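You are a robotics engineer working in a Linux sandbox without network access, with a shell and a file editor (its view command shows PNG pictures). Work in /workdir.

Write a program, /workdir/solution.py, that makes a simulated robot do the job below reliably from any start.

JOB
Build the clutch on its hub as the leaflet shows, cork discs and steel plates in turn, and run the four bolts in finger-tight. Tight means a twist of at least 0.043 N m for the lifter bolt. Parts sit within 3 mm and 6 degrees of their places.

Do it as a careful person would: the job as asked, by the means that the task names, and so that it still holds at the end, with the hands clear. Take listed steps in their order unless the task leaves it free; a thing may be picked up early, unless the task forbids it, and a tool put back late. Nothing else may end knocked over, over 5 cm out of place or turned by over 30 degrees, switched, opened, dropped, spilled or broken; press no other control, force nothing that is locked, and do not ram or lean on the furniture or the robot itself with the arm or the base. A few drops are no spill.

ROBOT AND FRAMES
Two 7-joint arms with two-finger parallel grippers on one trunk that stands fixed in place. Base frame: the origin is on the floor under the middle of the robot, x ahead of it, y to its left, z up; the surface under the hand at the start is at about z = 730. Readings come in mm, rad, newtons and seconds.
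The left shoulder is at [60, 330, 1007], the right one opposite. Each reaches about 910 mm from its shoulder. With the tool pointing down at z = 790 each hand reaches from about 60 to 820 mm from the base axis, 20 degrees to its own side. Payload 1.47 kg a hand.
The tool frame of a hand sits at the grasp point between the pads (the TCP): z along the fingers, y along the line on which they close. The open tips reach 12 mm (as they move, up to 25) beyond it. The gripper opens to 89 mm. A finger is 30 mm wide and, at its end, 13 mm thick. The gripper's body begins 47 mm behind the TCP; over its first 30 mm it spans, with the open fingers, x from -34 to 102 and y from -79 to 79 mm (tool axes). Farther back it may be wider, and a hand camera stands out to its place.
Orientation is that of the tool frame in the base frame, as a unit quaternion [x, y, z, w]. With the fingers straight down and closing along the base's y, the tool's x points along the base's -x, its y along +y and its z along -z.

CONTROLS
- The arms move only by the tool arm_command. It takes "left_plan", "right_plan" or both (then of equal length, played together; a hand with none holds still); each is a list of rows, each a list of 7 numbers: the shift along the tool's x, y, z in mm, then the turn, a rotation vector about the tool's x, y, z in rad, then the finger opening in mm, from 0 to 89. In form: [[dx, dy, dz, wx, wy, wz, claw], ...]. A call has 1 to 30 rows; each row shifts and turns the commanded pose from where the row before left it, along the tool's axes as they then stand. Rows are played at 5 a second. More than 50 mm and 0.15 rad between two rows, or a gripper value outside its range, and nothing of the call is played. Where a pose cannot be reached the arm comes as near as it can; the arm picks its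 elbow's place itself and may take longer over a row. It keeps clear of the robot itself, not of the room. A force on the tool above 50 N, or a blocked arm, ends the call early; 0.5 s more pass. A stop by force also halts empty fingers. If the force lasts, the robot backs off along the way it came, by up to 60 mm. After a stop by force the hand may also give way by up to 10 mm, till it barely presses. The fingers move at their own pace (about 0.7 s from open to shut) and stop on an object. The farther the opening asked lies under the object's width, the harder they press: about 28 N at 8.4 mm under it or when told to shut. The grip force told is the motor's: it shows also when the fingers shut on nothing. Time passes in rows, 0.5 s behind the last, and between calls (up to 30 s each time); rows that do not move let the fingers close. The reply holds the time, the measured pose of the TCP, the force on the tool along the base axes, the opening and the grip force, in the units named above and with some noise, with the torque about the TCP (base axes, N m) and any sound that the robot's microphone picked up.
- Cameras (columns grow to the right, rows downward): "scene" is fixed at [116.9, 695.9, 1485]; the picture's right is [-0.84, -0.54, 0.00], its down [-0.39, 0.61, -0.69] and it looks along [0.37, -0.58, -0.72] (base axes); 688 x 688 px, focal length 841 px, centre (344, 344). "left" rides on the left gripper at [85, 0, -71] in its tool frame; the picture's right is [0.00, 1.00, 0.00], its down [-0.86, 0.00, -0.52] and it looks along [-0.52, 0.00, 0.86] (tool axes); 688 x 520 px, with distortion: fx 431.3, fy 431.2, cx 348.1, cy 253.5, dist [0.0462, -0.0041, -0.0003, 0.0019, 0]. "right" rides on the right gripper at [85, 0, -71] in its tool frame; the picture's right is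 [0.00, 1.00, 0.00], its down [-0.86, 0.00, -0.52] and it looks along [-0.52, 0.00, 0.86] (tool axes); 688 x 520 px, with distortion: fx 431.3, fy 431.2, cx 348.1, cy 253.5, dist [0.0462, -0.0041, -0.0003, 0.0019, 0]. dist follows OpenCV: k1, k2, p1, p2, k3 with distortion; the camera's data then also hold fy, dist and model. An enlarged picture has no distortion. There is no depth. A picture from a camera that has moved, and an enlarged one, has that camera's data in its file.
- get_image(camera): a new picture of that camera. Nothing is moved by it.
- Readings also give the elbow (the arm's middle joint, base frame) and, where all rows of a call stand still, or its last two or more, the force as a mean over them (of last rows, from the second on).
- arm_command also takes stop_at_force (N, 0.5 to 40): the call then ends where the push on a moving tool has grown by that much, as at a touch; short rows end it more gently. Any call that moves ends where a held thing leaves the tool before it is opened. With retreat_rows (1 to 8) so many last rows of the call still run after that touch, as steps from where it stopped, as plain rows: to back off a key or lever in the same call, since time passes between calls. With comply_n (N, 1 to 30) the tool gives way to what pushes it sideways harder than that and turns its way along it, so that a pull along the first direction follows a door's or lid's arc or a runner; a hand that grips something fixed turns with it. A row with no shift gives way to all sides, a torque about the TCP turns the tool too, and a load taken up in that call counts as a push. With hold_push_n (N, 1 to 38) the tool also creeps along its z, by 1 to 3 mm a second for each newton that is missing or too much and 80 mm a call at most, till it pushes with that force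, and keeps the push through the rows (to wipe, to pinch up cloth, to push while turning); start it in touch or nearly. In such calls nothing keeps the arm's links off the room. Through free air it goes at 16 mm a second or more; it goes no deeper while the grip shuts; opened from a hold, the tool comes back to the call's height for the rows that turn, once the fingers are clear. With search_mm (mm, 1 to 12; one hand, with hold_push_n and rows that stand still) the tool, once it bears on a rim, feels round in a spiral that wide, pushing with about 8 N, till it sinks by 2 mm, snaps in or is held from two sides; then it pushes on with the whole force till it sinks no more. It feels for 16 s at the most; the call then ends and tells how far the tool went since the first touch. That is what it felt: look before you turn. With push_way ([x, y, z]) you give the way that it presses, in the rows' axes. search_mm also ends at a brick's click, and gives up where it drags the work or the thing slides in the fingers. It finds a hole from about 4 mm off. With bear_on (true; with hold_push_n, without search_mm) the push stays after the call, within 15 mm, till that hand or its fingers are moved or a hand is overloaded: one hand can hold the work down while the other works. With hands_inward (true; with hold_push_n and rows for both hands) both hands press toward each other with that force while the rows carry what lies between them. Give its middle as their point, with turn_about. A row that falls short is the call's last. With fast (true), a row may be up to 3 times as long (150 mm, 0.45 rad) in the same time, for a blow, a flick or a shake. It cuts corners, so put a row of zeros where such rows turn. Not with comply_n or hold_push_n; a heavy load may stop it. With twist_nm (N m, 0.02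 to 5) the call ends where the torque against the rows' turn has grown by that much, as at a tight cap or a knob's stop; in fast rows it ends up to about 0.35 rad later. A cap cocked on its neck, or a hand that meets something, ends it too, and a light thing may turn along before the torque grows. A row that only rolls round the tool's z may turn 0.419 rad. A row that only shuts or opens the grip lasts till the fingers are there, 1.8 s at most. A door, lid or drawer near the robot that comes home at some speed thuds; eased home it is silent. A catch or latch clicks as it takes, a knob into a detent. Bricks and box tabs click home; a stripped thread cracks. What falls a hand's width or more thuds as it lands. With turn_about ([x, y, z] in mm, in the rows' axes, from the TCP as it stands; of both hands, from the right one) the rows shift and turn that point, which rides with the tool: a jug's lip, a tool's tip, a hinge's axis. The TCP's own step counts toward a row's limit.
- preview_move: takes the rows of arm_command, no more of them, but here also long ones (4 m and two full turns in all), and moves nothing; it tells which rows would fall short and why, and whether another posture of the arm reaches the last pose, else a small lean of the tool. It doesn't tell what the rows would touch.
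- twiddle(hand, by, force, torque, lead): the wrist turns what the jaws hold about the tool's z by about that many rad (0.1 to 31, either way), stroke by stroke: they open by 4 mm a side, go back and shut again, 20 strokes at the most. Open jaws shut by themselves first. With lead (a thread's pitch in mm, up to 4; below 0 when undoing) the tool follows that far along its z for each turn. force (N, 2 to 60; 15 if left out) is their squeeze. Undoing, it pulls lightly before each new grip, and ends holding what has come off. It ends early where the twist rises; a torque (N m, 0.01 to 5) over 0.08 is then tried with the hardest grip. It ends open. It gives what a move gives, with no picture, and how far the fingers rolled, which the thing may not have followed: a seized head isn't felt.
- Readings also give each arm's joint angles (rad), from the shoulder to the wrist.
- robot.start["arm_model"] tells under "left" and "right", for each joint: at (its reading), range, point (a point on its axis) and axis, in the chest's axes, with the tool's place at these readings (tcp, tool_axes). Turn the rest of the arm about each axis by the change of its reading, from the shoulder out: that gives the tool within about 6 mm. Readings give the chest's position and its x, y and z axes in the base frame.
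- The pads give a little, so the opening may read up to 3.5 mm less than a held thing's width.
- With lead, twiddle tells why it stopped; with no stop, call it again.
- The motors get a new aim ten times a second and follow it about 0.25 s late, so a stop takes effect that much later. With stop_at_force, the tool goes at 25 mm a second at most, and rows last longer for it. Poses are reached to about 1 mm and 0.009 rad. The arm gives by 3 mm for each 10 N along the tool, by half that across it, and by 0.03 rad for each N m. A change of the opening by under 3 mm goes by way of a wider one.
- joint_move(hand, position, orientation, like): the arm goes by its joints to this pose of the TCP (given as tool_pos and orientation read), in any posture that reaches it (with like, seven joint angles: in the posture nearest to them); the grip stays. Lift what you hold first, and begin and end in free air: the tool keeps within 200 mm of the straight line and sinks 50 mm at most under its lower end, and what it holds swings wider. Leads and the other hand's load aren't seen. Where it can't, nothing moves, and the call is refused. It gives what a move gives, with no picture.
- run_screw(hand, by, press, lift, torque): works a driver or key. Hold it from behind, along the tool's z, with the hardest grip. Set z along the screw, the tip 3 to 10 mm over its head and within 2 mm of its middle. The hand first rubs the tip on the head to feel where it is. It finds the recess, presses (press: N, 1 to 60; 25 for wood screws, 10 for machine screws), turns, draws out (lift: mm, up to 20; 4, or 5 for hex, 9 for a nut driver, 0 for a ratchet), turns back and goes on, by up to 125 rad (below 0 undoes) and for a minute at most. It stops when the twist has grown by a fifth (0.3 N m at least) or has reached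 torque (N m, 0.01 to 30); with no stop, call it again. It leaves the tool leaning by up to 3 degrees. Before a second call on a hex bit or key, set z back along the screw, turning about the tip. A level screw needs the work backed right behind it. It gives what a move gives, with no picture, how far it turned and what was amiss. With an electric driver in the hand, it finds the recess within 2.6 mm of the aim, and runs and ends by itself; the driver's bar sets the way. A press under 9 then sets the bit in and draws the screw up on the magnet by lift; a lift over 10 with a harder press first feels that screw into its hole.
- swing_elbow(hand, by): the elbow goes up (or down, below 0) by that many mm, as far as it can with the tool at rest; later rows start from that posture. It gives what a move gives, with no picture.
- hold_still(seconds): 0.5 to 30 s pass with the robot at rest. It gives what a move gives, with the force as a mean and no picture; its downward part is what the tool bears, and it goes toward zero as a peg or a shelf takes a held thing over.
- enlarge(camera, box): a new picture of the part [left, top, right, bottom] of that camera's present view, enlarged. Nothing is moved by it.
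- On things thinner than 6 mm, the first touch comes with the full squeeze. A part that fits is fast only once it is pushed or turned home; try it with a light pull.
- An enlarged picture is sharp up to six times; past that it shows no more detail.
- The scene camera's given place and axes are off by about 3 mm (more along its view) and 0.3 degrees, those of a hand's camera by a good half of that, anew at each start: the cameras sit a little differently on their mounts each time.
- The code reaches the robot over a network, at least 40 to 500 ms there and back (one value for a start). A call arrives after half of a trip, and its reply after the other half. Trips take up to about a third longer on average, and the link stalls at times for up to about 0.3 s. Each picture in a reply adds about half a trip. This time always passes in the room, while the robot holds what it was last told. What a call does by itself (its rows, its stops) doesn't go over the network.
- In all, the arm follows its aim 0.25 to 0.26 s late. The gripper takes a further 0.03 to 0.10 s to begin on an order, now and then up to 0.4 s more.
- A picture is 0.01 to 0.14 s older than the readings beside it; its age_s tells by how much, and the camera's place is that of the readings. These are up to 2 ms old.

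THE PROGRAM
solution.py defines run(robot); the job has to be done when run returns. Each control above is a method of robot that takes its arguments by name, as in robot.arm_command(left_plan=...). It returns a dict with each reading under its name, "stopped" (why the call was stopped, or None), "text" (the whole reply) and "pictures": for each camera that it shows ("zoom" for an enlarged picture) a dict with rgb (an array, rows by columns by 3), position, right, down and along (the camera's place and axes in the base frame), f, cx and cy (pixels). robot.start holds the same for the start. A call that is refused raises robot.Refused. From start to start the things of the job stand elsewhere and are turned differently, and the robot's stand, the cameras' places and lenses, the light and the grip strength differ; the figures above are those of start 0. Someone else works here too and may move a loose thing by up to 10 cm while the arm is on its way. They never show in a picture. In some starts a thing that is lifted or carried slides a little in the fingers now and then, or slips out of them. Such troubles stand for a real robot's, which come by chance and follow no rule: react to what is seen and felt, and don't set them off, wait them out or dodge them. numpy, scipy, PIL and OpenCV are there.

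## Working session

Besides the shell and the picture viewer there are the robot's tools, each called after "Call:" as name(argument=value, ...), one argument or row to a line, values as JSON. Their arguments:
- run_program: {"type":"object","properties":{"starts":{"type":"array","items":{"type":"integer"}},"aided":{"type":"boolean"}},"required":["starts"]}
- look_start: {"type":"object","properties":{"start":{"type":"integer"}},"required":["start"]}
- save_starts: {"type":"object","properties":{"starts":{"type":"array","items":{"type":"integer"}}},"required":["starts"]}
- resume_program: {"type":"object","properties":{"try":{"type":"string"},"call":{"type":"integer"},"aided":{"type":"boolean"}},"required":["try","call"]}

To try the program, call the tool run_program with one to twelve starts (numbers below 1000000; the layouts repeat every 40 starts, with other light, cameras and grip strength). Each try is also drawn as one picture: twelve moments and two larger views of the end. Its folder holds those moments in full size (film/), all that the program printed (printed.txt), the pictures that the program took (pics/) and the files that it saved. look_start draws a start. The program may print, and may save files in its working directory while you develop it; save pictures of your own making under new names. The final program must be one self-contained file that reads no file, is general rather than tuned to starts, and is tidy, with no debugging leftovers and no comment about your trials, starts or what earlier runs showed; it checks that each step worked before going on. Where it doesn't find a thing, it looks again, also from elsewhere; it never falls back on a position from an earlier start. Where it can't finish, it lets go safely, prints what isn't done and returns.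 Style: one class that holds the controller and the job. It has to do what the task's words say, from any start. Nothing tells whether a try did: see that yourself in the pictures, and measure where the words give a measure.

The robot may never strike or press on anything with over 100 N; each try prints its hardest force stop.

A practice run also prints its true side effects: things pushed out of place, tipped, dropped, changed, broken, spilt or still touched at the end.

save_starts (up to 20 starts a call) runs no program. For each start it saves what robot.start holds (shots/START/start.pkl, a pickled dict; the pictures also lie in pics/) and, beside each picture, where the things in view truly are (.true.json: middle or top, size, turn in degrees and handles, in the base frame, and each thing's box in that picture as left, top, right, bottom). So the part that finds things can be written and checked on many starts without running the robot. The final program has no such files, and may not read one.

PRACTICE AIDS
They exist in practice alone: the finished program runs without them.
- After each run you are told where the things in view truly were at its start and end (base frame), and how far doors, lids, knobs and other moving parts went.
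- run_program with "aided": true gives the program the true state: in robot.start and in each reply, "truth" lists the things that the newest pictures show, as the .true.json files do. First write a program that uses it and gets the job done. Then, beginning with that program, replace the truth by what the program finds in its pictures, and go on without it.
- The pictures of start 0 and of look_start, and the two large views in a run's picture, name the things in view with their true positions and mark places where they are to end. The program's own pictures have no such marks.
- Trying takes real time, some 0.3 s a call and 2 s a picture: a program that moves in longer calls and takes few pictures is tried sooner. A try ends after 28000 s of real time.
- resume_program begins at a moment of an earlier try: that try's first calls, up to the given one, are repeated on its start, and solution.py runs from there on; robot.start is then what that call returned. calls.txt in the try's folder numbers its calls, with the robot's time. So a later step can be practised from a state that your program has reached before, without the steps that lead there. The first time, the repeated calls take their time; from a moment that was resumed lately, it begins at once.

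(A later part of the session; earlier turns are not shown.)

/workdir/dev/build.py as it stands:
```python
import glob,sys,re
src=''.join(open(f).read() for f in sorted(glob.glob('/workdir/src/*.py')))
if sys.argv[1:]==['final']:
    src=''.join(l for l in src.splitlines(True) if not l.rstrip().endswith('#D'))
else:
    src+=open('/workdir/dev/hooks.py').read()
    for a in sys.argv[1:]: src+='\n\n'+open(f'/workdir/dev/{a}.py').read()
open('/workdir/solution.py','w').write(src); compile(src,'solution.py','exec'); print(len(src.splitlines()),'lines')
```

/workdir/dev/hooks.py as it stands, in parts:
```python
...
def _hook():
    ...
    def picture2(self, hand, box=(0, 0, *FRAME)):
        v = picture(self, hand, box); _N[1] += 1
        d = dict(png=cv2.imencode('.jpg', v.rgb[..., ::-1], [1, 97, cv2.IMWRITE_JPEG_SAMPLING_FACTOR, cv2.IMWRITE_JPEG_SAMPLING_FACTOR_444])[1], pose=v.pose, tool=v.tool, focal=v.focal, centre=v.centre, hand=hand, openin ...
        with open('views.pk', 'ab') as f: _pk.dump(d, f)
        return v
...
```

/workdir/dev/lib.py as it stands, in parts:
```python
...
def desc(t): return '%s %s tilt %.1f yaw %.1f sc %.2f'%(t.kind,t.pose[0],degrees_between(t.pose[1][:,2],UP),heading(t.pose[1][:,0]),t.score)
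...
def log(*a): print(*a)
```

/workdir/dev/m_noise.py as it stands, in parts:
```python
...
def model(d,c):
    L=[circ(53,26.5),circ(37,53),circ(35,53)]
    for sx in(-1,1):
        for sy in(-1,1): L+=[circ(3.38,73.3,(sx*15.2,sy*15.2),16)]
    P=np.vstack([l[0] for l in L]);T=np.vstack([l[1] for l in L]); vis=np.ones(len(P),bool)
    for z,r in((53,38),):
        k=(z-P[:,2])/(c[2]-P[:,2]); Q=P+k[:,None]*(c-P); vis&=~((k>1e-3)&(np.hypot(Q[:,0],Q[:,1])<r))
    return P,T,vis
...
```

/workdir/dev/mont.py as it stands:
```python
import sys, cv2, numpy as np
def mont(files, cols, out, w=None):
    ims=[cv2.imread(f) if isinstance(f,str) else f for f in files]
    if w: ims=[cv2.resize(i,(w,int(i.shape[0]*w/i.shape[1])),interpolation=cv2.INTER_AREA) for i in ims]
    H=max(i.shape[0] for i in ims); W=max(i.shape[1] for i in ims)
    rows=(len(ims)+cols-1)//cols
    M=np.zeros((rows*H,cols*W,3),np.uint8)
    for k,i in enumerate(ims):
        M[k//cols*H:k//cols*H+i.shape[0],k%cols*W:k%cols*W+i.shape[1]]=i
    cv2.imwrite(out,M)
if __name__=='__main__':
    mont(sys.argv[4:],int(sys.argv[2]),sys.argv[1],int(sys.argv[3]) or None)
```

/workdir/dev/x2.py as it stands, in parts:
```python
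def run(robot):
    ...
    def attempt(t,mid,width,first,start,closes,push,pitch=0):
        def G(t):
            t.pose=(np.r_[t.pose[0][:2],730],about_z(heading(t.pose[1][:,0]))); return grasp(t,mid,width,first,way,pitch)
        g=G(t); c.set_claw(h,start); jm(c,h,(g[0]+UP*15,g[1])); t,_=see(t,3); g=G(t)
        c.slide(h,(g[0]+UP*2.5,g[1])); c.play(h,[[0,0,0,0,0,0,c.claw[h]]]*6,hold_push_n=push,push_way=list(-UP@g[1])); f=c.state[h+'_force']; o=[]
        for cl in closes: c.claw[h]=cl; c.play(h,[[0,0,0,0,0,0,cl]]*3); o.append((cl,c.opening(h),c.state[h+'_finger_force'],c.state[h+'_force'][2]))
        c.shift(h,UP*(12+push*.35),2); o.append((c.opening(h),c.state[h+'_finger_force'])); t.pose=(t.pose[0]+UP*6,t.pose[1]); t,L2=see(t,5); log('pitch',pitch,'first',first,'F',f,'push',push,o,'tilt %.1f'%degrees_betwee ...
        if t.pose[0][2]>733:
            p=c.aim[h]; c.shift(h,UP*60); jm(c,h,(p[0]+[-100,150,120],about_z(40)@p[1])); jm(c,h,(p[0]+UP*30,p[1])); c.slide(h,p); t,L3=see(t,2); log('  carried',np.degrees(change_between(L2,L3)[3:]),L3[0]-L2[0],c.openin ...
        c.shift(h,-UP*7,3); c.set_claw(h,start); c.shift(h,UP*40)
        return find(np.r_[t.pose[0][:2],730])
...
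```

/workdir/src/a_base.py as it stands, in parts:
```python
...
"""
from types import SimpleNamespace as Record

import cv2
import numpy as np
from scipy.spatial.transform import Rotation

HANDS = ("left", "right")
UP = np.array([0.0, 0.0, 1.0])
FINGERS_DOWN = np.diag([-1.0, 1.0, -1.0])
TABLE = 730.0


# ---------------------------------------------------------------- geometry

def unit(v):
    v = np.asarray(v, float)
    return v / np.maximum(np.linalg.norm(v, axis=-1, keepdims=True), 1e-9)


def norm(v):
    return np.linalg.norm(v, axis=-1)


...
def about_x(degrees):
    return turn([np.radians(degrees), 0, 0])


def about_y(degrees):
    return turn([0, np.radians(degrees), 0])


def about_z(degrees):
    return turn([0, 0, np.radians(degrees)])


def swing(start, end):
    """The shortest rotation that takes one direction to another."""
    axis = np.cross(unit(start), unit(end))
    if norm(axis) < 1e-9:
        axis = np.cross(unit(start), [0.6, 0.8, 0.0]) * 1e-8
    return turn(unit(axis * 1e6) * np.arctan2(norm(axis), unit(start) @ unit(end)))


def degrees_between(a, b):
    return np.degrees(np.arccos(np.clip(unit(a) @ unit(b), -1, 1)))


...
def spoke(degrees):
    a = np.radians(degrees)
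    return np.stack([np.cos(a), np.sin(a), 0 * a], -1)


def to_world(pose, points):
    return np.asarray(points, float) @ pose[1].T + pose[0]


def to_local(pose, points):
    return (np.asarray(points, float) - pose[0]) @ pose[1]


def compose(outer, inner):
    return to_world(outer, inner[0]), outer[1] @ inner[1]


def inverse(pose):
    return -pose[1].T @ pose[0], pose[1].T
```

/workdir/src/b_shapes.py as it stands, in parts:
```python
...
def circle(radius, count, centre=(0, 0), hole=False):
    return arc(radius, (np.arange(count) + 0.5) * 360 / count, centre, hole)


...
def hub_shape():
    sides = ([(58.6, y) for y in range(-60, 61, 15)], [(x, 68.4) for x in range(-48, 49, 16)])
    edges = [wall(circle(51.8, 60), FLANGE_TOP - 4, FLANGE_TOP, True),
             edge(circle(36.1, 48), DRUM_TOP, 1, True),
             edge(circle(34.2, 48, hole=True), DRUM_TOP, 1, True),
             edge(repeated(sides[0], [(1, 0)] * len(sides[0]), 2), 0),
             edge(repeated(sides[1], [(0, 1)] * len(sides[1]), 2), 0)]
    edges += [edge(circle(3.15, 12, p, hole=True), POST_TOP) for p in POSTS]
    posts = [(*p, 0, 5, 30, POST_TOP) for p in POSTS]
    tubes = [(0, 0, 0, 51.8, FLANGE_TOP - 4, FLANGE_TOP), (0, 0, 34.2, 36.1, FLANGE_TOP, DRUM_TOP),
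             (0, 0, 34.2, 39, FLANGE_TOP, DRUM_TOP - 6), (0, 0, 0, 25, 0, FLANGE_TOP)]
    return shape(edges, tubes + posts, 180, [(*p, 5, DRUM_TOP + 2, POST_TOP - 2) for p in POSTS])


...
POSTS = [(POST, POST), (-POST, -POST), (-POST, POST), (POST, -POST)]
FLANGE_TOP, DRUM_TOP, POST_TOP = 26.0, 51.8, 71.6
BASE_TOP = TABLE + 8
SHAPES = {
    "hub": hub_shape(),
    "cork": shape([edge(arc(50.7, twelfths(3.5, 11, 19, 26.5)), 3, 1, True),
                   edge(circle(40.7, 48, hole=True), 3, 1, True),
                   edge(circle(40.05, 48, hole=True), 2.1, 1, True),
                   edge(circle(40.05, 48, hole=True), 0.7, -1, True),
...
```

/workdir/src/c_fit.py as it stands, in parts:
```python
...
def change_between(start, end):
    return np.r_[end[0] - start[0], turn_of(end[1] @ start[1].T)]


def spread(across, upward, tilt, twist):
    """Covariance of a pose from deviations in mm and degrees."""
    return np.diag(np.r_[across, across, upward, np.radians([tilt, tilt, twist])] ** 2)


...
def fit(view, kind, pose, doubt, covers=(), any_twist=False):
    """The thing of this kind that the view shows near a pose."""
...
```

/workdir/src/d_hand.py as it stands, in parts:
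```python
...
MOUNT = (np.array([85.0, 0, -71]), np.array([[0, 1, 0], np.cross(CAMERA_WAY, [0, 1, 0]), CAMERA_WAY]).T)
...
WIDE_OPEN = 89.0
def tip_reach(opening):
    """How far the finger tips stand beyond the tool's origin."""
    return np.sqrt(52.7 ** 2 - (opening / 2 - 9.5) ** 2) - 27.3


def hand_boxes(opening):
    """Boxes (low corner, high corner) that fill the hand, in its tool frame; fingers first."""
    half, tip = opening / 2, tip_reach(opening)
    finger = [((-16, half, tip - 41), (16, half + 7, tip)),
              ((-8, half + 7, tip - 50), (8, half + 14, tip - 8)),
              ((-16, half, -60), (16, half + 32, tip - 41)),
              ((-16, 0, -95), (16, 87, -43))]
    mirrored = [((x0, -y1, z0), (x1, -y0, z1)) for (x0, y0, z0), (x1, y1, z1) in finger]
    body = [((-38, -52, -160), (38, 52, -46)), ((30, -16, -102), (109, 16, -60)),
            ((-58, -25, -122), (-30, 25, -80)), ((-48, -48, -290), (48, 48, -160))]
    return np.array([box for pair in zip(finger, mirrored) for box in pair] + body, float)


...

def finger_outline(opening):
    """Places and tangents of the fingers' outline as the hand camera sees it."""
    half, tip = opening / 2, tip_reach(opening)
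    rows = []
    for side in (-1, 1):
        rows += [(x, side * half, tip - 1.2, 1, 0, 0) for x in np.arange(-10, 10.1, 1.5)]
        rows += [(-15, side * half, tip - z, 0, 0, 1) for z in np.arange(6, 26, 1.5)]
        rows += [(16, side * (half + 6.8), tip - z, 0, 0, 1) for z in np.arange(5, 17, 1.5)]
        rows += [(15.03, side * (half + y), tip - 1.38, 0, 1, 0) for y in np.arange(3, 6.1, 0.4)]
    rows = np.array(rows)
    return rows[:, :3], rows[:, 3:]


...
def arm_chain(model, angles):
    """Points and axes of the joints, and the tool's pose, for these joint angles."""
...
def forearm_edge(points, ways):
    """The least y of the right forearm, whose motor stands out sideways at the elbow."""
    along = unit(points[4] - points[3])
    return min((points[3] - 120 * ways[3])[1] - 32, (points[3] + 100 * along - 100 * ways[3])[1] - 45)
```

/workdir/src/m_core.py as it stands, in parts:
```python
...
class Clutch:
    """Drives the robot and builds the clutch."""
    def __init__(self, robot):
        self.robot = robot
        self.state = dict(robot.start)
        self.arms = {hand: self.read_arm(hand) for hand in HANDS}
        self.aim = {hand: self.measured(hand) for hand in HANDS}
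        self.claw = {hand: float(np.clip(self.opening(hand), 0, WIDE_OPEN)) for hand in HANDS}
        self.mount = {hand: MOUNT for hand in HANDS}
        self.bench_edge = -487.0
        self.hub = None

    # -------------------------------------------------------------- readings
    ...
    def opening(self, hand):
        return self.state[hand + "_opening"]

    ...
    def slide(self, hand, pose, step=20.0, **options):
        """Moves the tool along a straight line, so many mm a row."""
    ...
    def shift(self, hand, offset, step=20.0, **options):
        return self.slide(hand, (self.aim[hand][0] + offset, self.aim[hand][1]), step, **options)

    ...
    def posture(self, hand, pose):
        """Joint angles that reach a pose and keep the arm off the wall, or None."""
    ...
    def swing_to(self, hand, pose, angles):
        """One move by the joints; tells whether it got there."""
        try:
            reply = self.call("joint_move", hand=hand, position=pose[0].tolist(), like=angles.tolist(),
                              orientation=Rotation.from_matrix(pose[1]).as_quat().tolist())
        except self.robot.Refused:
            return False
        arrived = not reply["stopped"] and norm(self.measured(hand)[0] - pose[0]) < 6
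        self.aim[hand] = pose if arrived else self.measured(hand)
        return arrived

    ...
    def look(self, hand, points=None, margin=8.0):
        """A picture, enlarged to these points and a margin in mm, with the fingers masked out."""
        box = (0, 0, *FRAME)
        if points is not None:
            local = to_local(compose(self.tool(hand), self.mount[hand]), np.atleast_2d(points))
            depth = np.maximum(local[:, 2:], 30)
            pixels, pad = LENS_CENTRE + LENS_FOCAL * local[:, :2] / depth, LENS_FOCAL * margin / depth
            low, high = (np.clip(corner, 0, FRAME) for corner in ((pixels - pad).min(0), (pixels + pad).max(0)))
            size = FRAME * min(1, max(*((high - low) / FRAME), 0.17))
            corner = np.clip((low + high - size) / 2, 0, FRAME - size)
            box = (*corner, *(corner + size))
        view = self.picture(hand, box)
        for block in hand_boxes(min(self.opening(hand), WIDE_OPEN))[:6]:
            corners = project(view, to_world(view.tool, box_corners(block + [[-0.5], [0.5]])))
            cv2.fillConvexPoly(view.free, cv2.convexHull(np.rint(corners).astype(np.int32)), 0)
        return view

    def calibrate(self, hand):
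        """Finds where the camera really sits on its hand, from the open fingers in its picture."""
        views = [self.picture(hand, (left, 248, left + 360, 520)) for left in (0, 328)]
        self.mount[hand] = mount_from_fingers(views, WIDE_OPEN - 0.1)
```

View /workdir/view/a.png

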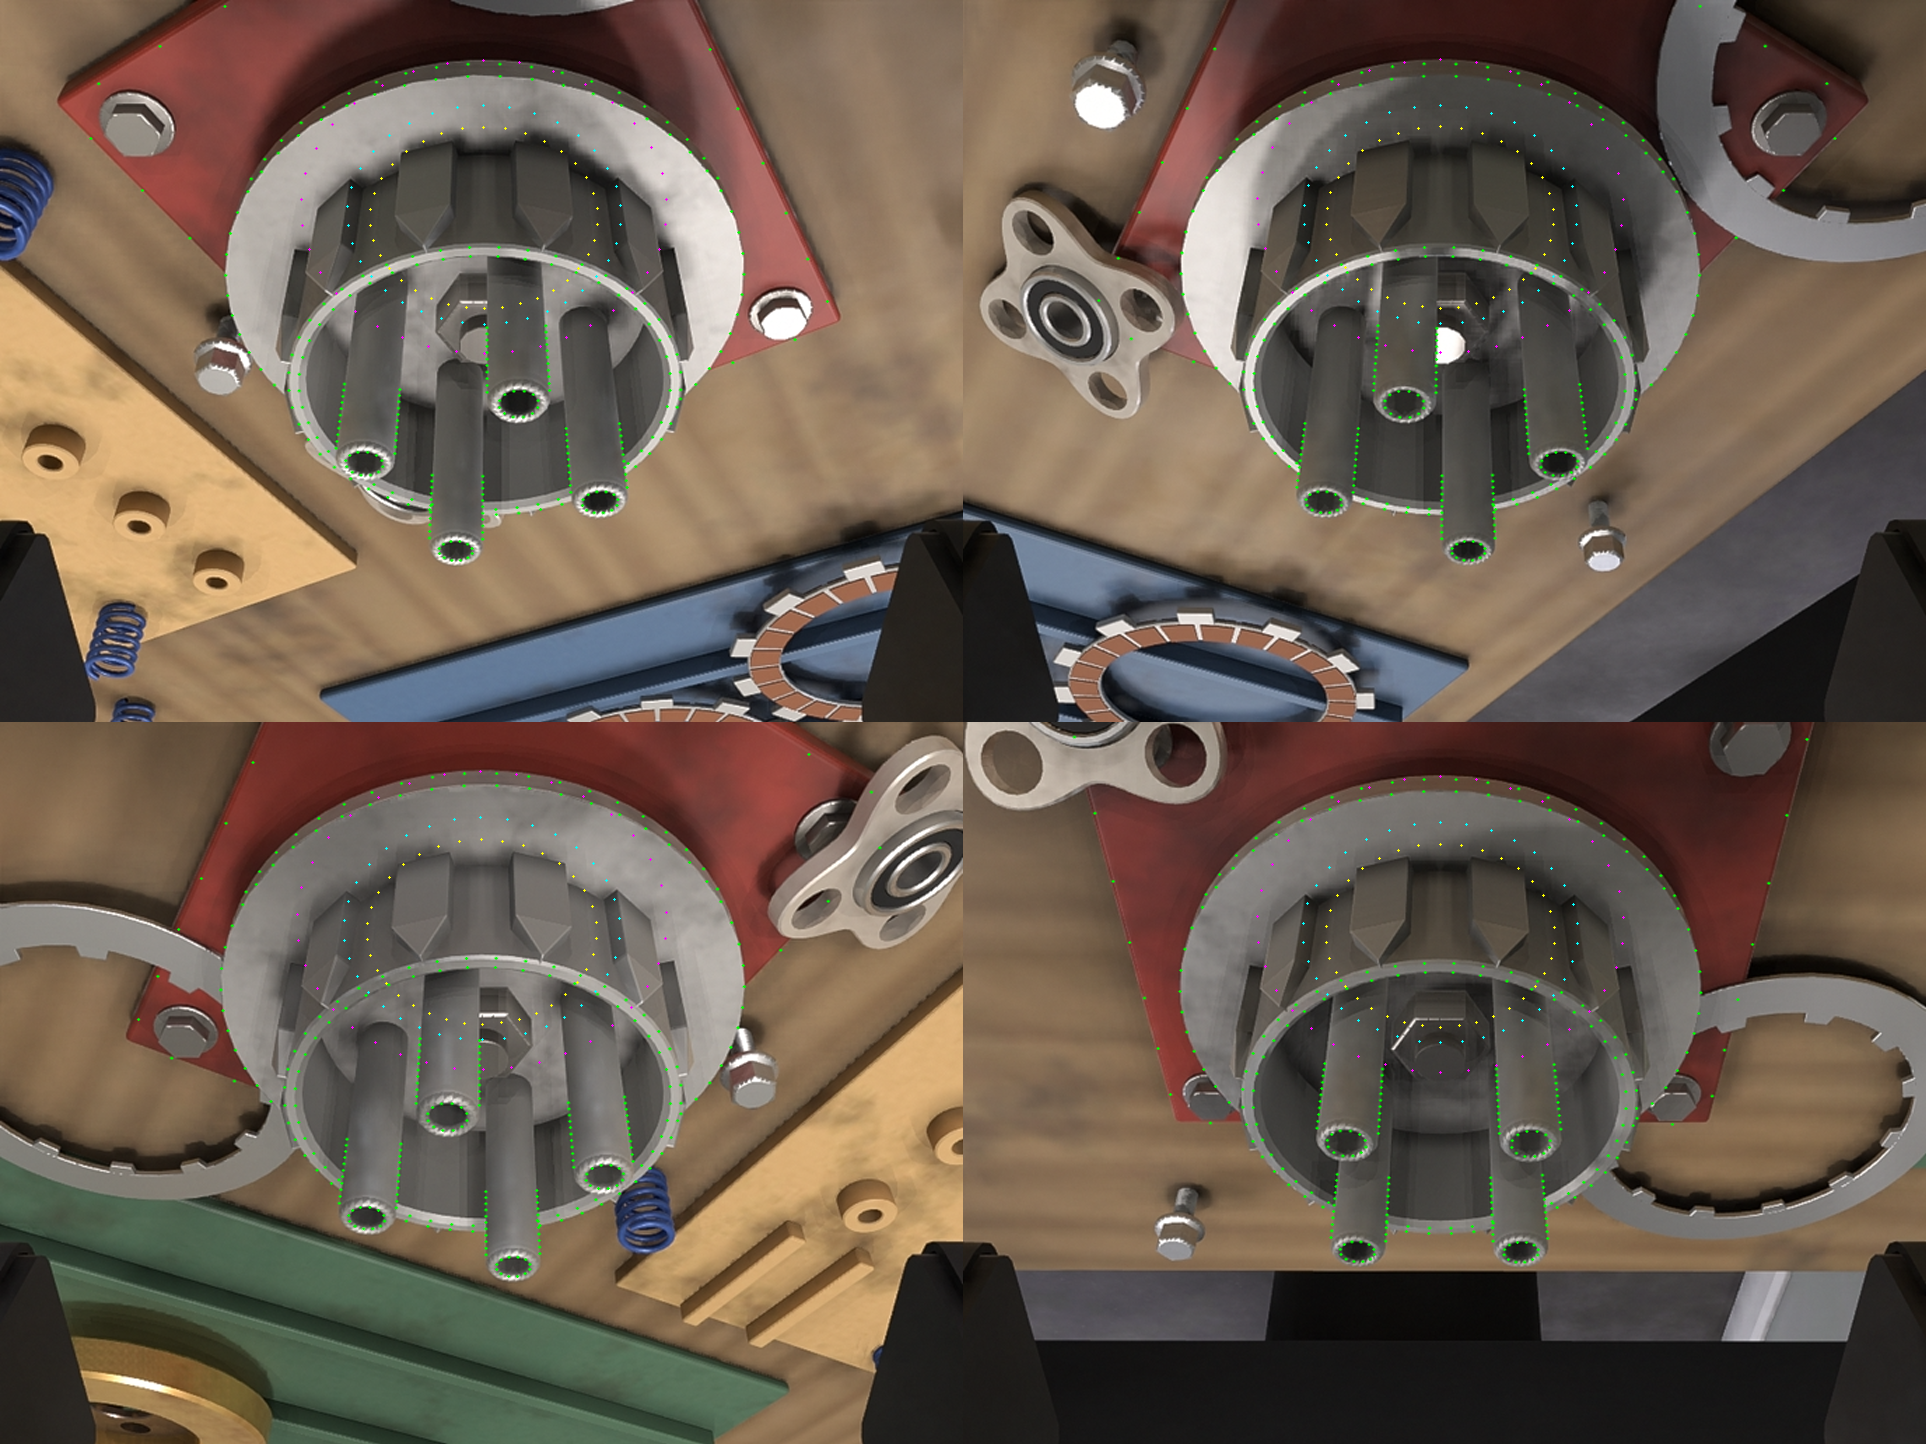

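```bash
cd /workdir && cat > src/e_room.py <<'EOF'


# ------------------------------------------------------------ room and grips
# Obstacles are rows of x, y, z and a radius.

def surface(model):
    """Points spread over a shape, a few mm apart."""
    points = [model.edges[:, :3]]
    for x, y, inner, outer, bottom, top in model.tubes:
        for radius in np.linspace(inner, outer, int((outer - inner) / 6) + 2):
            levels = int((top - bottom) / 6) + 2 if radius in (inner, outer) else 2
            ring = circle(radius, max(6, int(radius * 1.8)), (x, y))[0]
            points += [ring + z * UP for z in np.linspace(bottom, top, levels)]
    points = np.vstack(points)
    return points[np.unique(np.rint(points / [2, 2, 1]), axis=0, return_index=True)[1]]


SURFACES = {kind: surface(model) for kind, model in SHAPES.items()}


def skin(thing):
    return to_world(thing.pose, SURFACES[thing.kind])


def middle(thing):
    return to_world(thing.pose, UP * SHAPES[thing.kind].height / 2)


def balls(points, radius):
    return np.c_[points, np.full(len(points), radius)]


def box_gaps(boxes, points, radii):
    """For each box, how far the nearest ball is from it; below zero if one is inside."""
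    if not len(points):
        return np.full(len(boxes), 99.0)
    outside = np.maximum(boxes[:, None, 0] - points, points - boxes[:, None, 1])
    return (norm(np.maximum(outside, 0)) + np.minimum(outside.max(2), 0) - radii).min(1)


def ball_gap(first, second):
    if not len(first) or not len(second):
        return 99.0
    return (cdist(first[:, :3], second[:, :3]) - first[:, 3:] - second[:, 3]).min()


def arm_balls(points):
    """Balls that fill an arm from the elbow to the wrist."""
    return balls(np.vstack([np.linspace(points[3], points[4], 7), np.linspace(points[4], points[6], 3)[1:]]), 55)


def hand_axes(yaw, lean):
    """Tool axes; a positive lean raises the camera, and at yaw 180 the camera is ahead."""
    return about_z(yaw) @ about_y(lean) @ FINGERS_DOWN


def make_grip(thing, frame, yaw, lean, point, below, width, cost, play=7.0, squeeze=None):
    """A grip on a point with the fingers' lowest corner so far below it, all along the frame's z."""
    axes, slant = frame @ hand_axes(yaw, lean), np.radians(abs(lean))
    across = np.sign(lean) * min(below / (2 * np.sin(slant) + 1e-9) - 16, 0)
    back = (below - (16 - abs(across)) * np.sin(slant)) / np.cos(slant)
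    pose = (point - axes @ [across, 0, tip_reach(width) - back], axes)
    return Record(local=compose(inverse(thing.pose), pose), way=frame[:, 2], width=width, cost=cost,
                  opening=width + play, claw=0.0 if squeeze is None else width - squeeze,
                  point=to_local(thing.pose, point), below=below)


def rim_grips(thing):
    """Pinches across the rim of a disc or plate with the corners of the fingers."""
    rims = {"cork": [(0, 40.1, 57, 0), (15, 40.1, 51, 1.5)], "steel": [(0, 37.3, 51.1, 0), (15, 40.1, 51.1, 2)],
            "gold": [(0, 29, 53, 0)]}[thing.kind]
    level, depths = {"cork": (1.5, (3.5, 2)), "steel": (1, (3, 1.3)), "gold": (10, (4.5,))}[thing.kind]
    for first, inner, outer, cost in rims:
        for angle in range(first, 360, 30):
            point = to_world(thing.pose, spoke(float(angle)) * (inner + outer) / 2 + level * UP)
            low = max(0, RIB_TOP + 2 - point[2]) if thing.kind != "gold" else 0
            for side, (rank, below) in product((-90, 90), enumerate(depths)):
                yield make_grip(thing, thing.pose[1], angle + side, 30, point, min(below, point[2] - TABLE + 1),
                                outer - inner, cost + 3 * rank + 0.5 * low,
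                                squeeze=None if thing.kind == "gold" else 4.5)


def star_grips(thing):
    """Grips over two sides of the star plate, or over two opposite lobes."""
    point = to_world(thing.pose, 2.5 * UP)
    for yaw in range(0, 360, 90):
        yield make_grip(thing, thing.pose[1], yaw, 0, point, 2.0, 46.4, 0, play=8)
        yield make_grip(thing, thing.pose[1], yaw + 45, 0, point, 2.0, 59.6, 1, play=8)
        yield make_grip(thing, thing.pose[1], yaw + 45, 30, point, 2.5, 59.6, 2, play=8)


def standing_grips(thing):
    """Grips on the upper end of a spring or bolt that stands."""
    level, below, width, leans = (16, 7, 16, (30, 15, 42, 0)) if thing.kind == "spring" else (19, 2.3, 11, (0,))
    point = to_world(thing.pose, level * UP)
    for yaw, (rank, lean) in product(range(0, 360, 15), enumerate(leans)):
        yield make_grip(thing, np.eye(3), yaw, lean, point, below, width, rank, play=9)


def grips_on(thing):
    if thing.kind in ("cork", "steel", "gold"):
        return list(rim_grips(thing))
    return list(star_grips(thing) if thing.kind == "star" else standing_grips(thing))
EOF
cat > src/n_travel.py <<'EOF'

    # ---------------------------------------------------------------- travel

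    def joints(self, hand):
        return np.array(self.state[hand + "_joint angles"], float)

    def obstacles(self, hand, ignore=()):
        """All that a hand must keep clear of, the other arm included."""
        other = HANDS[1 - HANDS.index(hand)]
        points, _, tool = arm_chain(self.arms[other], self.joints(other))
        others_hand = to_world(tool, [(0, 0, -20), (0, -35, -70), (0, 35, -70), (55, 0, -80), (0, 0, -140)])
        things = [thing for thing in [self.hub, *self.built, *self.loose]
                  if thing is not None and not any(thing is item for item in ignore)]
        return np.vstack([balls(skin(thing), 0) for thing in things]
                         + [self.leaflet, arm_balls(points) + [0, 0, 0, 20], balls(others_hand, 70)])

    def room(self, pose, obstacles, opening, shut=None):
        """The least clearance of a hand at this pose; its body needs more than its fingers."""
        boxes = hand_boxes(opening, shut)
        local = to_local(pose, obstacles[:, :3])
        near = norm(local - [20, 0, -120]) < 200 + obstacles[:, 3]
        corners = to_world(pose, box_corners(boxes))
        gaps = np.minimum(box_gaps(boxes, local[near], obstacles[near, 3]),
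                          corners[..., 1].min(1) - self.bench_edge + 14)
        return min(gaps[:4].min(), gaps[4:].min() - 5, corners[4:, :, 2].min() - RIB_TOP - 4)

    def arm_room(self, hand, angles, obstacles):
        points, ways, _ = arm_chain(self.arms[hand], angles)
        links = arm_balls(points)
        gap = min(ball_gap(links, obstacles[obstacles[:, 2] > TABLE + 45]), links[:, 2].min() - TABLE - 85)
        if hand == "right":
            gap = min(gap, forearm_edge(points, ways) - self.bench_edge + 5, links[:, 1].min() - 50 - self.bench_edge)
        return gap

    def strain(self, hand, pose, obstacles):
        """How awkward a pose is for an arm, or None where the arm cannot take it."""
        angles = self.posture(hand, pose)
        if angles is None or self.arm_room(hand, angles, obstacles) < 0:
            return None
        return (max(0, abs(angles[6]) - 1.6) + max(0, abs(angles[4]) - 1.0) + 8 * max(0, 0.4 - abs(angles[5]))
                + 4 * max(0, 1.0 - angles[3]) + 3 * max(0, angles[3] - 2.7) + 2 * abs(angles[2]))

    def load_points(self, hand, pose):
        load = self.load[hand]
        return to_world(compose(pose, load.held), SURFACES[load.kind][::5]) if load else np.zeros((0, 3))

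    def lowest(self, hand, pose):
        corners = to_world(pose, box_corners(hand_boxes(self.opening(hand)))).reshape(-1, 3)
        return np.vstack([corners, self.load_points(hand, pose)])[:, 2].min()

    def lifted(self, hand, pose):
        return pose[0] + UP * max(0, CRUISE - self.lowest(hand, pose)), pose[1]

    def path_is_clear(self, hand, start, end, obstacles):
        """Whether a move by the joints draws away from all that is near and meets nothing."""
        first, last = (arm_chain(self.arms[hand], angles)[2] for angles in (start, end))
        change = change_between(first, last)
        upright = norm(change[:2]) < 8 and norm(change[3:]) < 0.1 and abs(end - start).max() < 0.6
        length = max(norm(change[:3]) + 100 * norm(change[3:]), 150 * abs(end - start).max())
        shares = np.linspace(0, 1, int(length / 18) + 3)
        rooms, heights = [], []
        for share in shares:
            angles = start + share * (end - start)
            pose = arm_chain(self.arms[hand], angles)[2]
            carried = self.load_points(hand, pose)
            gaps = [self.room(pose, obstacles, self.opening(hand)), self.arm_room(hand, angles, obstacles) + 12]
            if len(carried):
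                near = obstacles[norm(obstacles[:, :3] - carried.mean(0)) < 80 + obstacles[:, 3]]
                gaps += [ball_gap(balls(carried, 0), near), carried[:, 1].min() - self.bench_edge + 14]
            rooms.append(min(gaps))
            heights.append(self.lowest(hand, pose))

        def keeps(values, enough, slope):
            ramps = np.minimum(values[0] + slope * length * shares, values[-1] + slope * length * (1 - shares))
            return (values >= np.minimum(enough, ramps - 2)).all()

        if upright:
            return keeps(rooms, 2, 0)
        return keeps(rooms, 10, 0.1) and keeps(heights, TABLE + 50, 0.6)

    def rest_pose(self, hand):
        return np.array([430, 330 if hand == "left" else self.bench_edge + 170, 960.0]), hand_axes(180, 0)

    def travel(self, hand, pose, ignore=()):
        """Takes the tool to a pose by a clear route; tells whether it got there."""
        obstacles = self.obstacles(hand, ignore)
        high, over, rest = self.lifted(hand, self.aim[hand]), self.lifted(hand, pose), self.rest_pose(hand)
        halfway = ((high[0] + over[0]) / 2 + [-40, 0, 80], rest[1])
        for route in ([pose], [over, pose], [high, pose], [high, over, pose], [high, halfway, over, pose],
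                      [high, rest, over, pose]):
            stops = [self.aim[hand]] + route
            route = [b for a, b in zip(stops, route) if b is pose or norm(change_between(a, b)) > 1e-3]
            postures = [self.joints(hand)] + [self.posture(hand, stop) for stop in route]
            if all(angles is not None for angles in postures) and all(
                    self.path_is_clear(hand, a, b, obstacles) for a, b in zip(postures, postures[1:])):
                log('travel', hand, len(route), pose[0], np.degrees(postures[-1]).round())  #D
                if all(self.swing_to(hand, stop, angles) for stop, angles in zip(route, postures[1:])):
                    return True
                break
        log('NO TRAVEL', hand, pose[0], pose[1][:, 2], pose[1][:, 0])  #D
        return False

    def rest(self, hand):
        pose = self.rest_pose(hand)
        if norm(self.aim[hand][0] - pose[0]) > 10 and not self.travel(hand, pose):
            self.shift(hand, self.lifted(hand, self.aim[hand])[0] - self.aim[hand][0] + 20 * UP, stop_at_force=15)
            self.travel(hand, pose)

    def make_way_for(self, hand):
        self.rest(HANDS[1 - HANDS.index(hand)])

    def hands_for(self, point):
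        return HANDS if point[1] > 0 else HANDS[::-1]

    def view_from(self, hand, point, distance, slopes=(90, 75, 62), bearings=range(0, 360, 45), ignore=()):
        """Takes a camera to where it sees a point from one of these elevations and bearings."""
        self.make_way_for(hand)
        obstacles, choices = self.obstacles(hand, ignore), []
        for (rank, slope), bearing in product(enumerate(slopes), bearings):
            eye = point + distance * (spoke(float(bearing)) * np.cos(np.radians(slope)) + UP * np.sin(np.radians(slope)))
            for roll in range(0, 360, 30) if slope < 89 or bearing == bearings[0] else ():
                camera = swing(-UP, point - eye) @ about_z(roll) @ about_x(180 - 9)
                pose = compose((eye, camera), inverse(self.mount[hand]))
                if degrees_between(pose[1][:, 2], -UP) < 78 and self.lowest(hand, pose) > TABLE + 45:
                    strain = self.strain(hand, pose, obstacles)
                    if strain is not None:
                        away = abs(self.posture(hand, pose) - self.joints(hand)).max()
                        choices.append((strain + 2.5 * rank + 0.5 * away, pose))
        poses = (pose for _, pose in sorted(choices, key=itemgetter(0))
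                 if self.room(pose, obstacles, self.opening(hand)) > 12)
        return any(self.travel(hand, pose) for pose in islice(poses, 4))
EOF
python3 - <<'EOF'
s=open('/workdir/src/a_base.py').read()
s=s.replace('''from types import SimpleNamespace as Record
''','''from itertools import islice, product
from operator import attrgetter, itemgetter
from types import SimpleNamespace as Record
''').replace('''from scipy.spatial.transform''','''from scipy.spatial.distance import cdist
from scipy.spatial.transform''').replace('''TABLE = 730.0
''','''TABLE = 730.0
RIB_TOP = TABLE + 13
CRUISE = TABLE + 115
''')
open('/workdir/src/a_base.py','w').write(s)
s=open('/workdir/src/d_hand.py').read()
old=s[s.index('def hand_boxes'):s.index('def finger_outline')]
new='''def hand_boxes(opening, shut=None):
    """Boxes (low corner, high corner) that the hand fills as it shuts; in its tool frame, fingers first."""
    shut = opening if shut is None else shut
    half, tip = opening / 2, max(tip_reach(opening), tip_reach(shut))
    finger = [((-16, shut / 2, tip - 41), (16, half + 7, tip)),
              ((-8, shut / 2 + 7, tip - 50), (8, half + 14, tip - 8)),
              ((-16, half, -60), (16, half + 32, tip - 41)),
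              ((-16, 0, -95), (16, 87, -43))]
    mirrored = [((x0, -y1, z0), (x1, -y0, z1)) for (x0, y0, z0), (x1, y1, z1) in finger]
    body = [((-38, -52, -160), (38, 52, -46)), ((30, -16, -102), (109, 16, -60)),
            ((-58, -25, -122), (-30, 25, -80)), ((-48, -48, -290), (48, 48, -160))]
    return np.array([box for pair in zip(finger, mirrored) for box in pair] + body, float)


def box_corners(boxes):
    return np.stack([boxes[..., corner, [0, 1, 2]] for corner in product((0, 1), repeat=3)], -2)


'''
s=s.replace(old,new); open('/workdir/src/d_hand.py','w').write(s)
s=open('/workdir/src/m_core.py').read()
s=s.replace('''        self.hub = None
''','''        self.leaflet = np.zeros((0, 4))
        self.hub = None
        self.loose, self.built = [], []
        self.load = dict.fromkeys(HANDS)
''').replace('''        return self.state[hand + "_opening"]''','''        return float(np.clip(self.state[hand + "_opening"], 0, WIDE_OPEN))''').replace('''{hand: float(np.clip(self.opening(hand), 0, WIDE_OPEN)) for hand in HANDS}''','''{hand: self.opening(hand) for hand in HANDS}''').replace("hand_boxes(min(self.opening(hand), WIDE_OPEN))","hand_boxes(self.opening(hand))")
s=s.replace('''        except self.robot.Refused:
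            return False''','''        except self.robot.Refused as refusal:
            log('REFUSED', refusal)  #D
            return False''')
open('/workdir/src/m_core.py','w').write(s)
s=open('/workdir/src/b_shapes.py').read()
s=s.replace('''(0, 0, 0, 25, 0, FLANGE_TOP)]
''','''(0, 0, 0, 25, 0, FLANGE_TOP),
             *[(*screw, 0, 7.5, 0, 5.5) for screw in SCREWS]]
''').replace('''FLANGE_TOP, DRUM_TOP, POST_TOP =''','''SCREWS = list(product((-48, 48), (-58, 58)))
FLANGE_TOP, DRUM_TOP, POST_TOP =''')
open('/workdir/src/b_shapes.py','w').write(s)
EOF
cd dev && python3 -c "
from lib import *
print({k:len(v) for k,v in SURFACES.items()}); print(box_corners(hand_boxes(20)).shape, box_corners(hand_boxes(20)[0]))"
```

```text
Traceback (most recent call last):
  File "<string>", line 2, in <module>
    from lib import *
  File "/workdir/dev/lib.py", line 4, in <module>
    for _f in sorted(glob.glob('/workdir/src/*.py')): exec(compile(open(_f).read(),_f,'exec'),globals())
                                                           ~~~~~~~^^^^^^^^^^^^^^^^^^^^^^^^^^^
  File "/workdir/src/n_travel.py", line 4
    def joints(self, hand):
IndentationError: unexpected indent
```

```bash
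cd /workdir && sed -i "s#^for _f in sorted(glob.glob('/workdir/src/\*.py')): exec.*#_src=''.join(open(_f).read() for _f in sorted(glob.glob('/workdir/src/*.py'))); open('/tmp/all_src.py','w').write(_src); exec(compile(_src,'/tmp/all_src.py','exec'),globals())#" dev/lib.py && cat > src/p_handle.py <<'EOF'

    # ------------------------------------------------------------ picking up

    def covers_of(self, thing):
        return [other for other in [self.hub, *self.built] if other is not thing]

    def see_again(self, hand, thing, doubt):
        """Fits a thing anew where it is thought to be; tells whether it is there."""
        view = self.look(hand, skin(thing), 5)
        found = fit(view, thing.kind, thing.pose, doubt, self.covers_of(thing))
        log('  again', desc(found), 'moved', change_between(thing.pose, found.pose)[:3])  #D
        if found.score > 0.4:
            thing.pose = found.pose
        return found.score > 0.4

    def grip_choices(self, hand, thing):
        """The grips that this hand can take on a thing, best first."""
        obstacles, choices = self.obstacles(hand, [thing]), []
        for grip in grips_on(thing):
            pose = compose(thing.pose, grip.local)
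            strain = self.strain(hand, pose, obstacles)
            room = -1 if strain is None else self.room(pose, obstacles, grip.opening, grip.width)
            if room > -0.3:
                again = sum(norm(pose[0] - tried) < 6 for tried in thing.tried)
                choices.append((grip.cost + strain + 1.2 * max(0, 4 - room) + 4 * again, grip, pose, room))
        for cost, grip, pose, room in sorted(choices, key=itemgetter(0)):
            above = [(pose[0] + HOVER * grip.way + z * UP, pose[1]) for z in (0, 25, 60, 100)]
            if all(self.room(stop, obstacles, grip.opening) > min(room, 2) - 0.5
                   and self.strain(hand, stop, obstacles) is not None for stop in above):
                log('grip', hand, thing.kind, 'cost %.1f room %.1f' % (cost, room), 'at', to_world(thing.pose, grip.point), 'below', grip.below, 'width', grip.width, 'z', pose[1][:, 2], 'of', len(choices))  #D
                yield grip

    def close_in(self, hand, thing, grip):
        """Brings the open fingers round a thing; tells whether they are where they should be."""
        for _ in range(3):
            before = self.push(hand)
            if not self.slide(hand, compose(thing.pose, grip.local), 3, stop_at_force=14):
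                return False
            bears = self.push(hand) - before > 2
            if not self.see_again(hand, thing, spread(1, 1, 1, 1)):
                return False
            wanted = compose(thing.pose, grip.local)
            miss = to_world(self.tool(hand), to_local(grip.local, grip.point)) - to_world(thing.pose, grip.point)
            high, aside = miss @ grip.way, abs(miss @ wanted[1][:, 1])
            log('  close in', miss, 'high %.1f aside %.1f' % (high, aside), 'push %.1f' % (self.push(hand) - before))  #D
            if aside < 2.5 and -1.3 < high < (0.8 if not bears else max(0.8, grip.below - 0.2)):
                return True
            self.shift(hand, 4 * grip.way)
        return False

    def push(self, hand):
        return self.state[hand + "_force"][2]

    def holds(self, hand):
        load = self.load[hand]
        return load is not None and self.opening(hand) > load.width - 2.2

    def see_load(self, hand, doubt, also=()):
        """Measures where the held thing sits in the hand; gives the picture, or None if it is not seen."""
        load = self.load[hand]
        guess = Record(kind=load.kind, pose=compose(self.tool(hand), load.held))
        view = self.look(hand, np.vstack([skin(guess), *also]), 3)
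        found = fit(view, load.kind, guess.pose, doubt)
        log('  load sc %.2f' % found.score, 'slid', change_between(load.held, compose(inverse(view.tool), found.pose)) * [1, 1, 1, 57, 57, 57], 'opening', self.opening(hand), self.state[hand + '_finger_force'])  #D
        if found.score < 0.4:
            return None
        load.held = compose(inverse(view.tool), found.pose)
        return view

    def lift_off(self, hand):
        """Raises the held thing, first drawing it out from under the hub's flange."""
        points = to_local(self.hub.pose, self.load_points(hand, self.aim[hand]))
        under = (norm(points[:, :2]) < FLANGE + 4) & (points[:, 2] < FLANGE_TOP)
        if under.any():
            self.shift(hand, UP * np.clip(FLANGE_TOP - 7 - points[under, 2].max(), 1, 12), 3)
            way = unit(points.mean(0) * [1, 1, 0]) @ self.hub.pose[1].T
            self.shift(hand, way * (FLANGE + 7 - norm(points[:, :2]).min()), 4, stop_at_force=10)
        self.shift(hand, 26 * UP, 5)

    def pick_up(self, hand, thing, grip):
        """One go at picking a thing up; tells whether it is in the hand."""
        self.set_claw(hand, grip.opening)
        pose = compose(thing.pose, grip.local)
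        thing.tried.append(pose[0])
        if not self.travel(hand, (pose[0] + HOVER * grip.way, pose[1])):
            return False
        if self.see_again(hand, thing, spread(2, 1.5, 2, 2)) and self.close_in(hand, thing, grip):
            held = compose(inverse(self.tool(hand)), thing.pose)
            self.set_claw(hand, grip.claw, 2)
            log('  shut', self.opening(hand), self.state[hand + '_finger_force'], self.state[hand + '_force'])  #D
            self.load[hand] = Record(kind=thing.kind, held=held, width=grip.width)
            if self.holds(hand):
                self.lift_off(hand)
            if self.holds(hand) and self.see_load(hand, spread(1.5, 1.5, 3, 3)):
                self.load[hand].width = self.opening(hand)
                self.loose = [other for other in self.loose if other is not thing]
                return True
            self.let_go(hand, grip.opening)
        self.shift(hand, 20 * grip.way)
        return False

    def let_go(self, hand, opening):
        self.load[hand] = None
        self.set_claw(hand, opening, 2)

    # ---------------------------------------------------------------- fitting

    def tool_for(self, hand, place, height):
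        """The tool's pose that holds the load over its place on the hub, at a height."""
        goal = compose(self.hub.pose, (np.r_[place[0][:2], height], place[1]))
        return compose(goal, inverse(self.load[hand].held))

    def turns_for(self, hand, place, mouth):
        """The ways to turn the load over its place, best first, each with the height it can go down to."""
        load, obstacles, choices = self.load[hand], self.obstacles(hand), []
        step = SHAPES[load.kind].period if load.kind not in ("spring", "bolt") else 15
        for angle in range(0, 360, step):
            turned = (place[0], place[1] @ about_z(angle))
            strains = [self.strain(hand, self.tool_for(hand, turned, mouth + rise), obstacles) for rise in (0, 50)]
            if None not in strains:
                heights = np.arange(mouth + 6, place[0][2] - 0.1, -0.5)
                clear = takewhile(lambda z: self.room(self.tool_for(hand, turned, z), obstacles,
                                                      load.width + 7, load.width) > 0.8, heights)
                depth = min(clear, default=None)
                if depth is not None:
                    choices.append((max(strains) + 0.25 * depth + max(0, depth - mouth + 6), turned, depth))
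        log('turns', [(round(c[0], 1), round(c[2], 1)) for c in sorted(choices, key=itemgetter(0))[:4]])  #D
        return [choice[1:] for choice in sorted(choices, key=itemgetter(0))]

    def line_up(self, hand, place, height, tolerance, tries=6):
        """Brings the load over its place until the picture shows it within the tolerance."""
        load, goal = self.load[hand], (np.r_[place[0][:2], height], place[1])
        offsets = [np.zeros(3)]
        for attempt in range(tries):
            pose = self.tool_for(hand, place, height)
            self.slide(hand, (pose[0] + np.mean(offsets, 0), pose[1]), 3, stop_at_force=6)
            posts = to_world(self.hub.pose, [(*post, POST_TOP) for post in POSTS])
            view = self.holds(hand) and self.see_load(hand, spread(0.7, 0.7, 1.5, 1.5), [posts - 6, posts + 6])
            if not view:
                return False
            part = Record(kind=load.kind, pose=compose(view.tool, load.held))
            hub = fit(view, "hub", self.hub.pose, spread(1.2, 0.8, 0.3, 0.3), [part, *self.built])
            miss = change_between(compose(hub.pose, goal), part.pose)
            log('  miss', miss * [1, 1, 1, 57, 57, 57], 'hub', to_world(hub.pose, goal[0]) - to_world(self.hub.pose, goal[0]), 'sc %.2f' % hub.score, 'F', self.state[hand + '_force'])  #D
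            if norm(miss[:2]) < tolerance * (1 + 0.15 * attempt) and norm(miss[3:]) < 0.035:
                return True
            offsets.append((to_world(hub.pose, goal[0]) - to_world(self.hub.pose, goal[0])) * [1, 1, 0])
        return norm(miss[:2]) < 2.5 * tolerance
EOF
python3 - <<'EOF'
s=open('/workdir/src/a_base.py').read()
s=s.replace("import islice, product","import islice, product, takewhile").replace("CRUISE = TABLE + 115\n","CRUISE = TABLE + 115\nHOVER = 15.0\n"); open('/workdir/src/a_base.py','w').write(s)
s=open('/workdir/src/b_shapes.py').read()
s=s.replace("FLANGE_TOP, DRUM_TOP, POST_TOP = 26.0,","FLANGE, FLANGE_TOP, DRUM_TOP, POST_TOP = 51.8, 26.0,"); open('/workdir/src/b_shapes.py','w').write(s)
EOF
cat > dev/x3.py <<'EOF'
P0={'cork':[(396,196,743),(503,240,743),(474,383,743),(597,355,740)],'steel':[(563,-309,740),(481,-411,740),(370,-107,737)],'gold':[(418,-262,743)],'star':[(493,38,739)],
 'spring':[(515,-84,730),(618,57,736),(641,-110,736),(672,117,730)],'bolt':[(332,49,730),(504,-25,730),(709,-281,730),(718,-96,730)]}
def setup(c,resumed=None):
    c.hub=Record(kind='hub',pose=(np.array([429.8,-25.6,738.]),np.eye(3)))
    c.loose=[Record(kind=k,pose=(np.array(p,float),np.eye(3)),tried=[]) for k in P0 for p in P0[k]]
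    c.leaflet=balls(np.array([(750+z*.45,y,730+z) for y in range(-190,240,15) for z in range(0,290,15)],float),10)
    if resumed:
        c.mount['right']=(MOUNT[0]+MOUNT[1]@[.59,.6,4.92],MOUNT[1]); c.mount['left']=(MOUNT[0]+MOUNT[1]@[.61,1.6,.01],MOUNT[1])
    else:
        for h in HANDS: c.swing_to(h,c.rest_pose(h),c.posture(h,c.rest_pose(h))); c.calibrate(h)
def getit(c,kind,hand=None):
    t=[t for t in c.loose if t.kind==kind][0]; h=hand or c.hands_for(t.pose[0])[0]
    for k in range(3):
        c.set_claw(h,89); assert c.view_from(h,middle(t),250,ignore=[])
        small=kind in('bolt','spring'); f=fit(c.look(h,skin(t),12),kind,t.pose,spread(3,.7 if small else 3,1 if small else 7,3),[c.hub],any_twist=kind!='bolt'); t.pose=f.pose; log('seen',desc(f))
        if c.pick_up(h,t,next(c.grip_choices(h,t))): return h
    assert 0
def result(c,h,kind,place):
    c.set_claw(h,89); c.view_from(h,to_world(c.hub.pose,[0,0,50]),220,(62,))
    v=c.look(h,skin(c.hub)[skin(c.hub)[:,2]>755],6); hub=fit(v,'hub',c.hub.pose,spread(1,1,.3,.3),c.built)
    t=max((fit(v,kind,compose(c.hub.pose,(place[0]+UP*z,place[1])),spread(1,3,4,2),[c.hub],any_twist=kind=='spring') for z in(0,6,12,20)),key=lambda t:t.score); log('RESULT',desc(t),to_local(hub.pose,t.pose[0]),'for',place[0])
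    c.built.append(Record(kind=kind,pose=compose(c.hub.pose,place)))
def ring(c,kind,z):
    h=getit(c,kind); place=(np.array([0,0,z]),np.eye(3)); turned,depth=c.turns_for(h,place,DRUM_TOP)[0]; depth=max(depth,DRUM_TOP+.5)
    assert c.travel(h,c.tool_for(h,turned,depth+14))
    ok=c.line_up(h,turned,depth,.9); log('lined',ok,depth)
    c.let_go(h,c.opening(h)+7); c.shift(h,UP*25); result(c,h,kind,place)
STACK=[('cork',26),('steel',29),('cork',31),('steel',34),('cork',36),('steel',39),('cork',41)]
EOF
cat > dev/x4.py <<'EOF'
def run(robot):
    c=Clutch(robot); setup(c)
    for kind,z in STACK: ring(c,kind,z)
    h=getit(c,'gold'); place=(np.array([0,0,44.]),np.eye(3)); turned,depth=c.turns_for(h,place,POST_TOP)[0]
    assert c.travel(h,c.tool_for(h,turned,POST_TOP+14))
    ok=c.line_up(h,turned,POST_TOP+2,.5); log('lined',ok,depth)
EOF
python3 dev/build.py x3 x4; cd dev; cat > fake.py <<'EOF'
from lib import *
def fake(start=0):
    S=pickle.load(open(f'/workdir/shots/{start}/start.pkl','rb')); c=Clutch(Record(start=S,Refused=ValueError))
    def swing_to(hand,pose,angles):
        c.aim[hand]=pose; c.state[hand+'_joint angles']=angles; c.state[hand+'_tool_pos']=pose[0]; c.state[hand+'_orientation']=Rotation.from_matrix(pose[1]).as_quat(); return True
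    def set_claw(hand,o,rows=1): c.state[hand+'_opening']=o; c.claw[hand]=o
    c.swing_to=swing_to; c.set_claw=set_claw; c.calibrate=lambda h:0
    return c
EOF
python3 - <<'EOF'
from fake import *
exec(open('x3.py').read())
c=fake(); setup(c)
for t in list(c.loose):
    h=c.hands_for(t.pose[0])[0]; t0=time.time(); c.set_claw(h,89); r=c.view_from(h,middle(t),250); t1=time.time()
    g=next(c.grip_choices(h,t),None); t2=time.time()
    if g is None: print('NO GRIP',t.kind,t.pose[0]); continue
    c.set_claw(h,g.opening); p=compose(t.pose,g.local); c.travel(h,(p[0]+15*UP,p[1])); c.load[h]=Record(kind=t.kind,held=inverse(g.local),width=g.width); c.loose.remove(t) if 0 else None
    c.loose=[o for o in c.loose if o is not t]
    ring_=t.kind in('cork','steel'); place=(np.array([*(POSTS[0] if t.kind in('bolt','spring') else (0,0)),{'gold':44,'spring':47.4,'star':69.4,'bolt':60.4}.get(t.kind,30)]),np.eye(3))
    t3=time.time(); T=c.turns_for(h,place,DRUM_TOP if ring_ else POST_TOP); t4=time.time(); c.travel(h,c.tool_for(h,T[0][0],(DRUM_TOP if ring_ else POST_TOP)+16)); c.load[h]=None; print('   times',r,np.round([t1-t0,t2-t1,t3-t2,t4-t3,time.time()-t4],2))
EOF
```

```text
1150 linesTraceback (most recent call last):
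  File "<stdin>", line 3, in <module>
  File "/workdir/dev/fake.py", line 3, in fake
    S=pickle.load(open(f'/workdir/shots/{start}/start.pkl','rb')); c=Clutch(Record(start=S,Refused=ValueError))
                                                                     ~~~~~~^^^^^^^^^^^^^^^^^^^^^^^^^^^^^^^^^^^^
  File "/tmp/all_src.py", line 687, in __init__
    self.arms = {hand: self.read_arm(hand) for hand in HANDS}
                       ~~~~~~~~~~~~~^^^^^^
  File "/tmp/all_src.py", line 700, in read_arm
    model = self.state["arm_model"][hand]
            ~~~~~~~~~~^^^^^^^^^^^^^
KeyError: 'arm_model'
```

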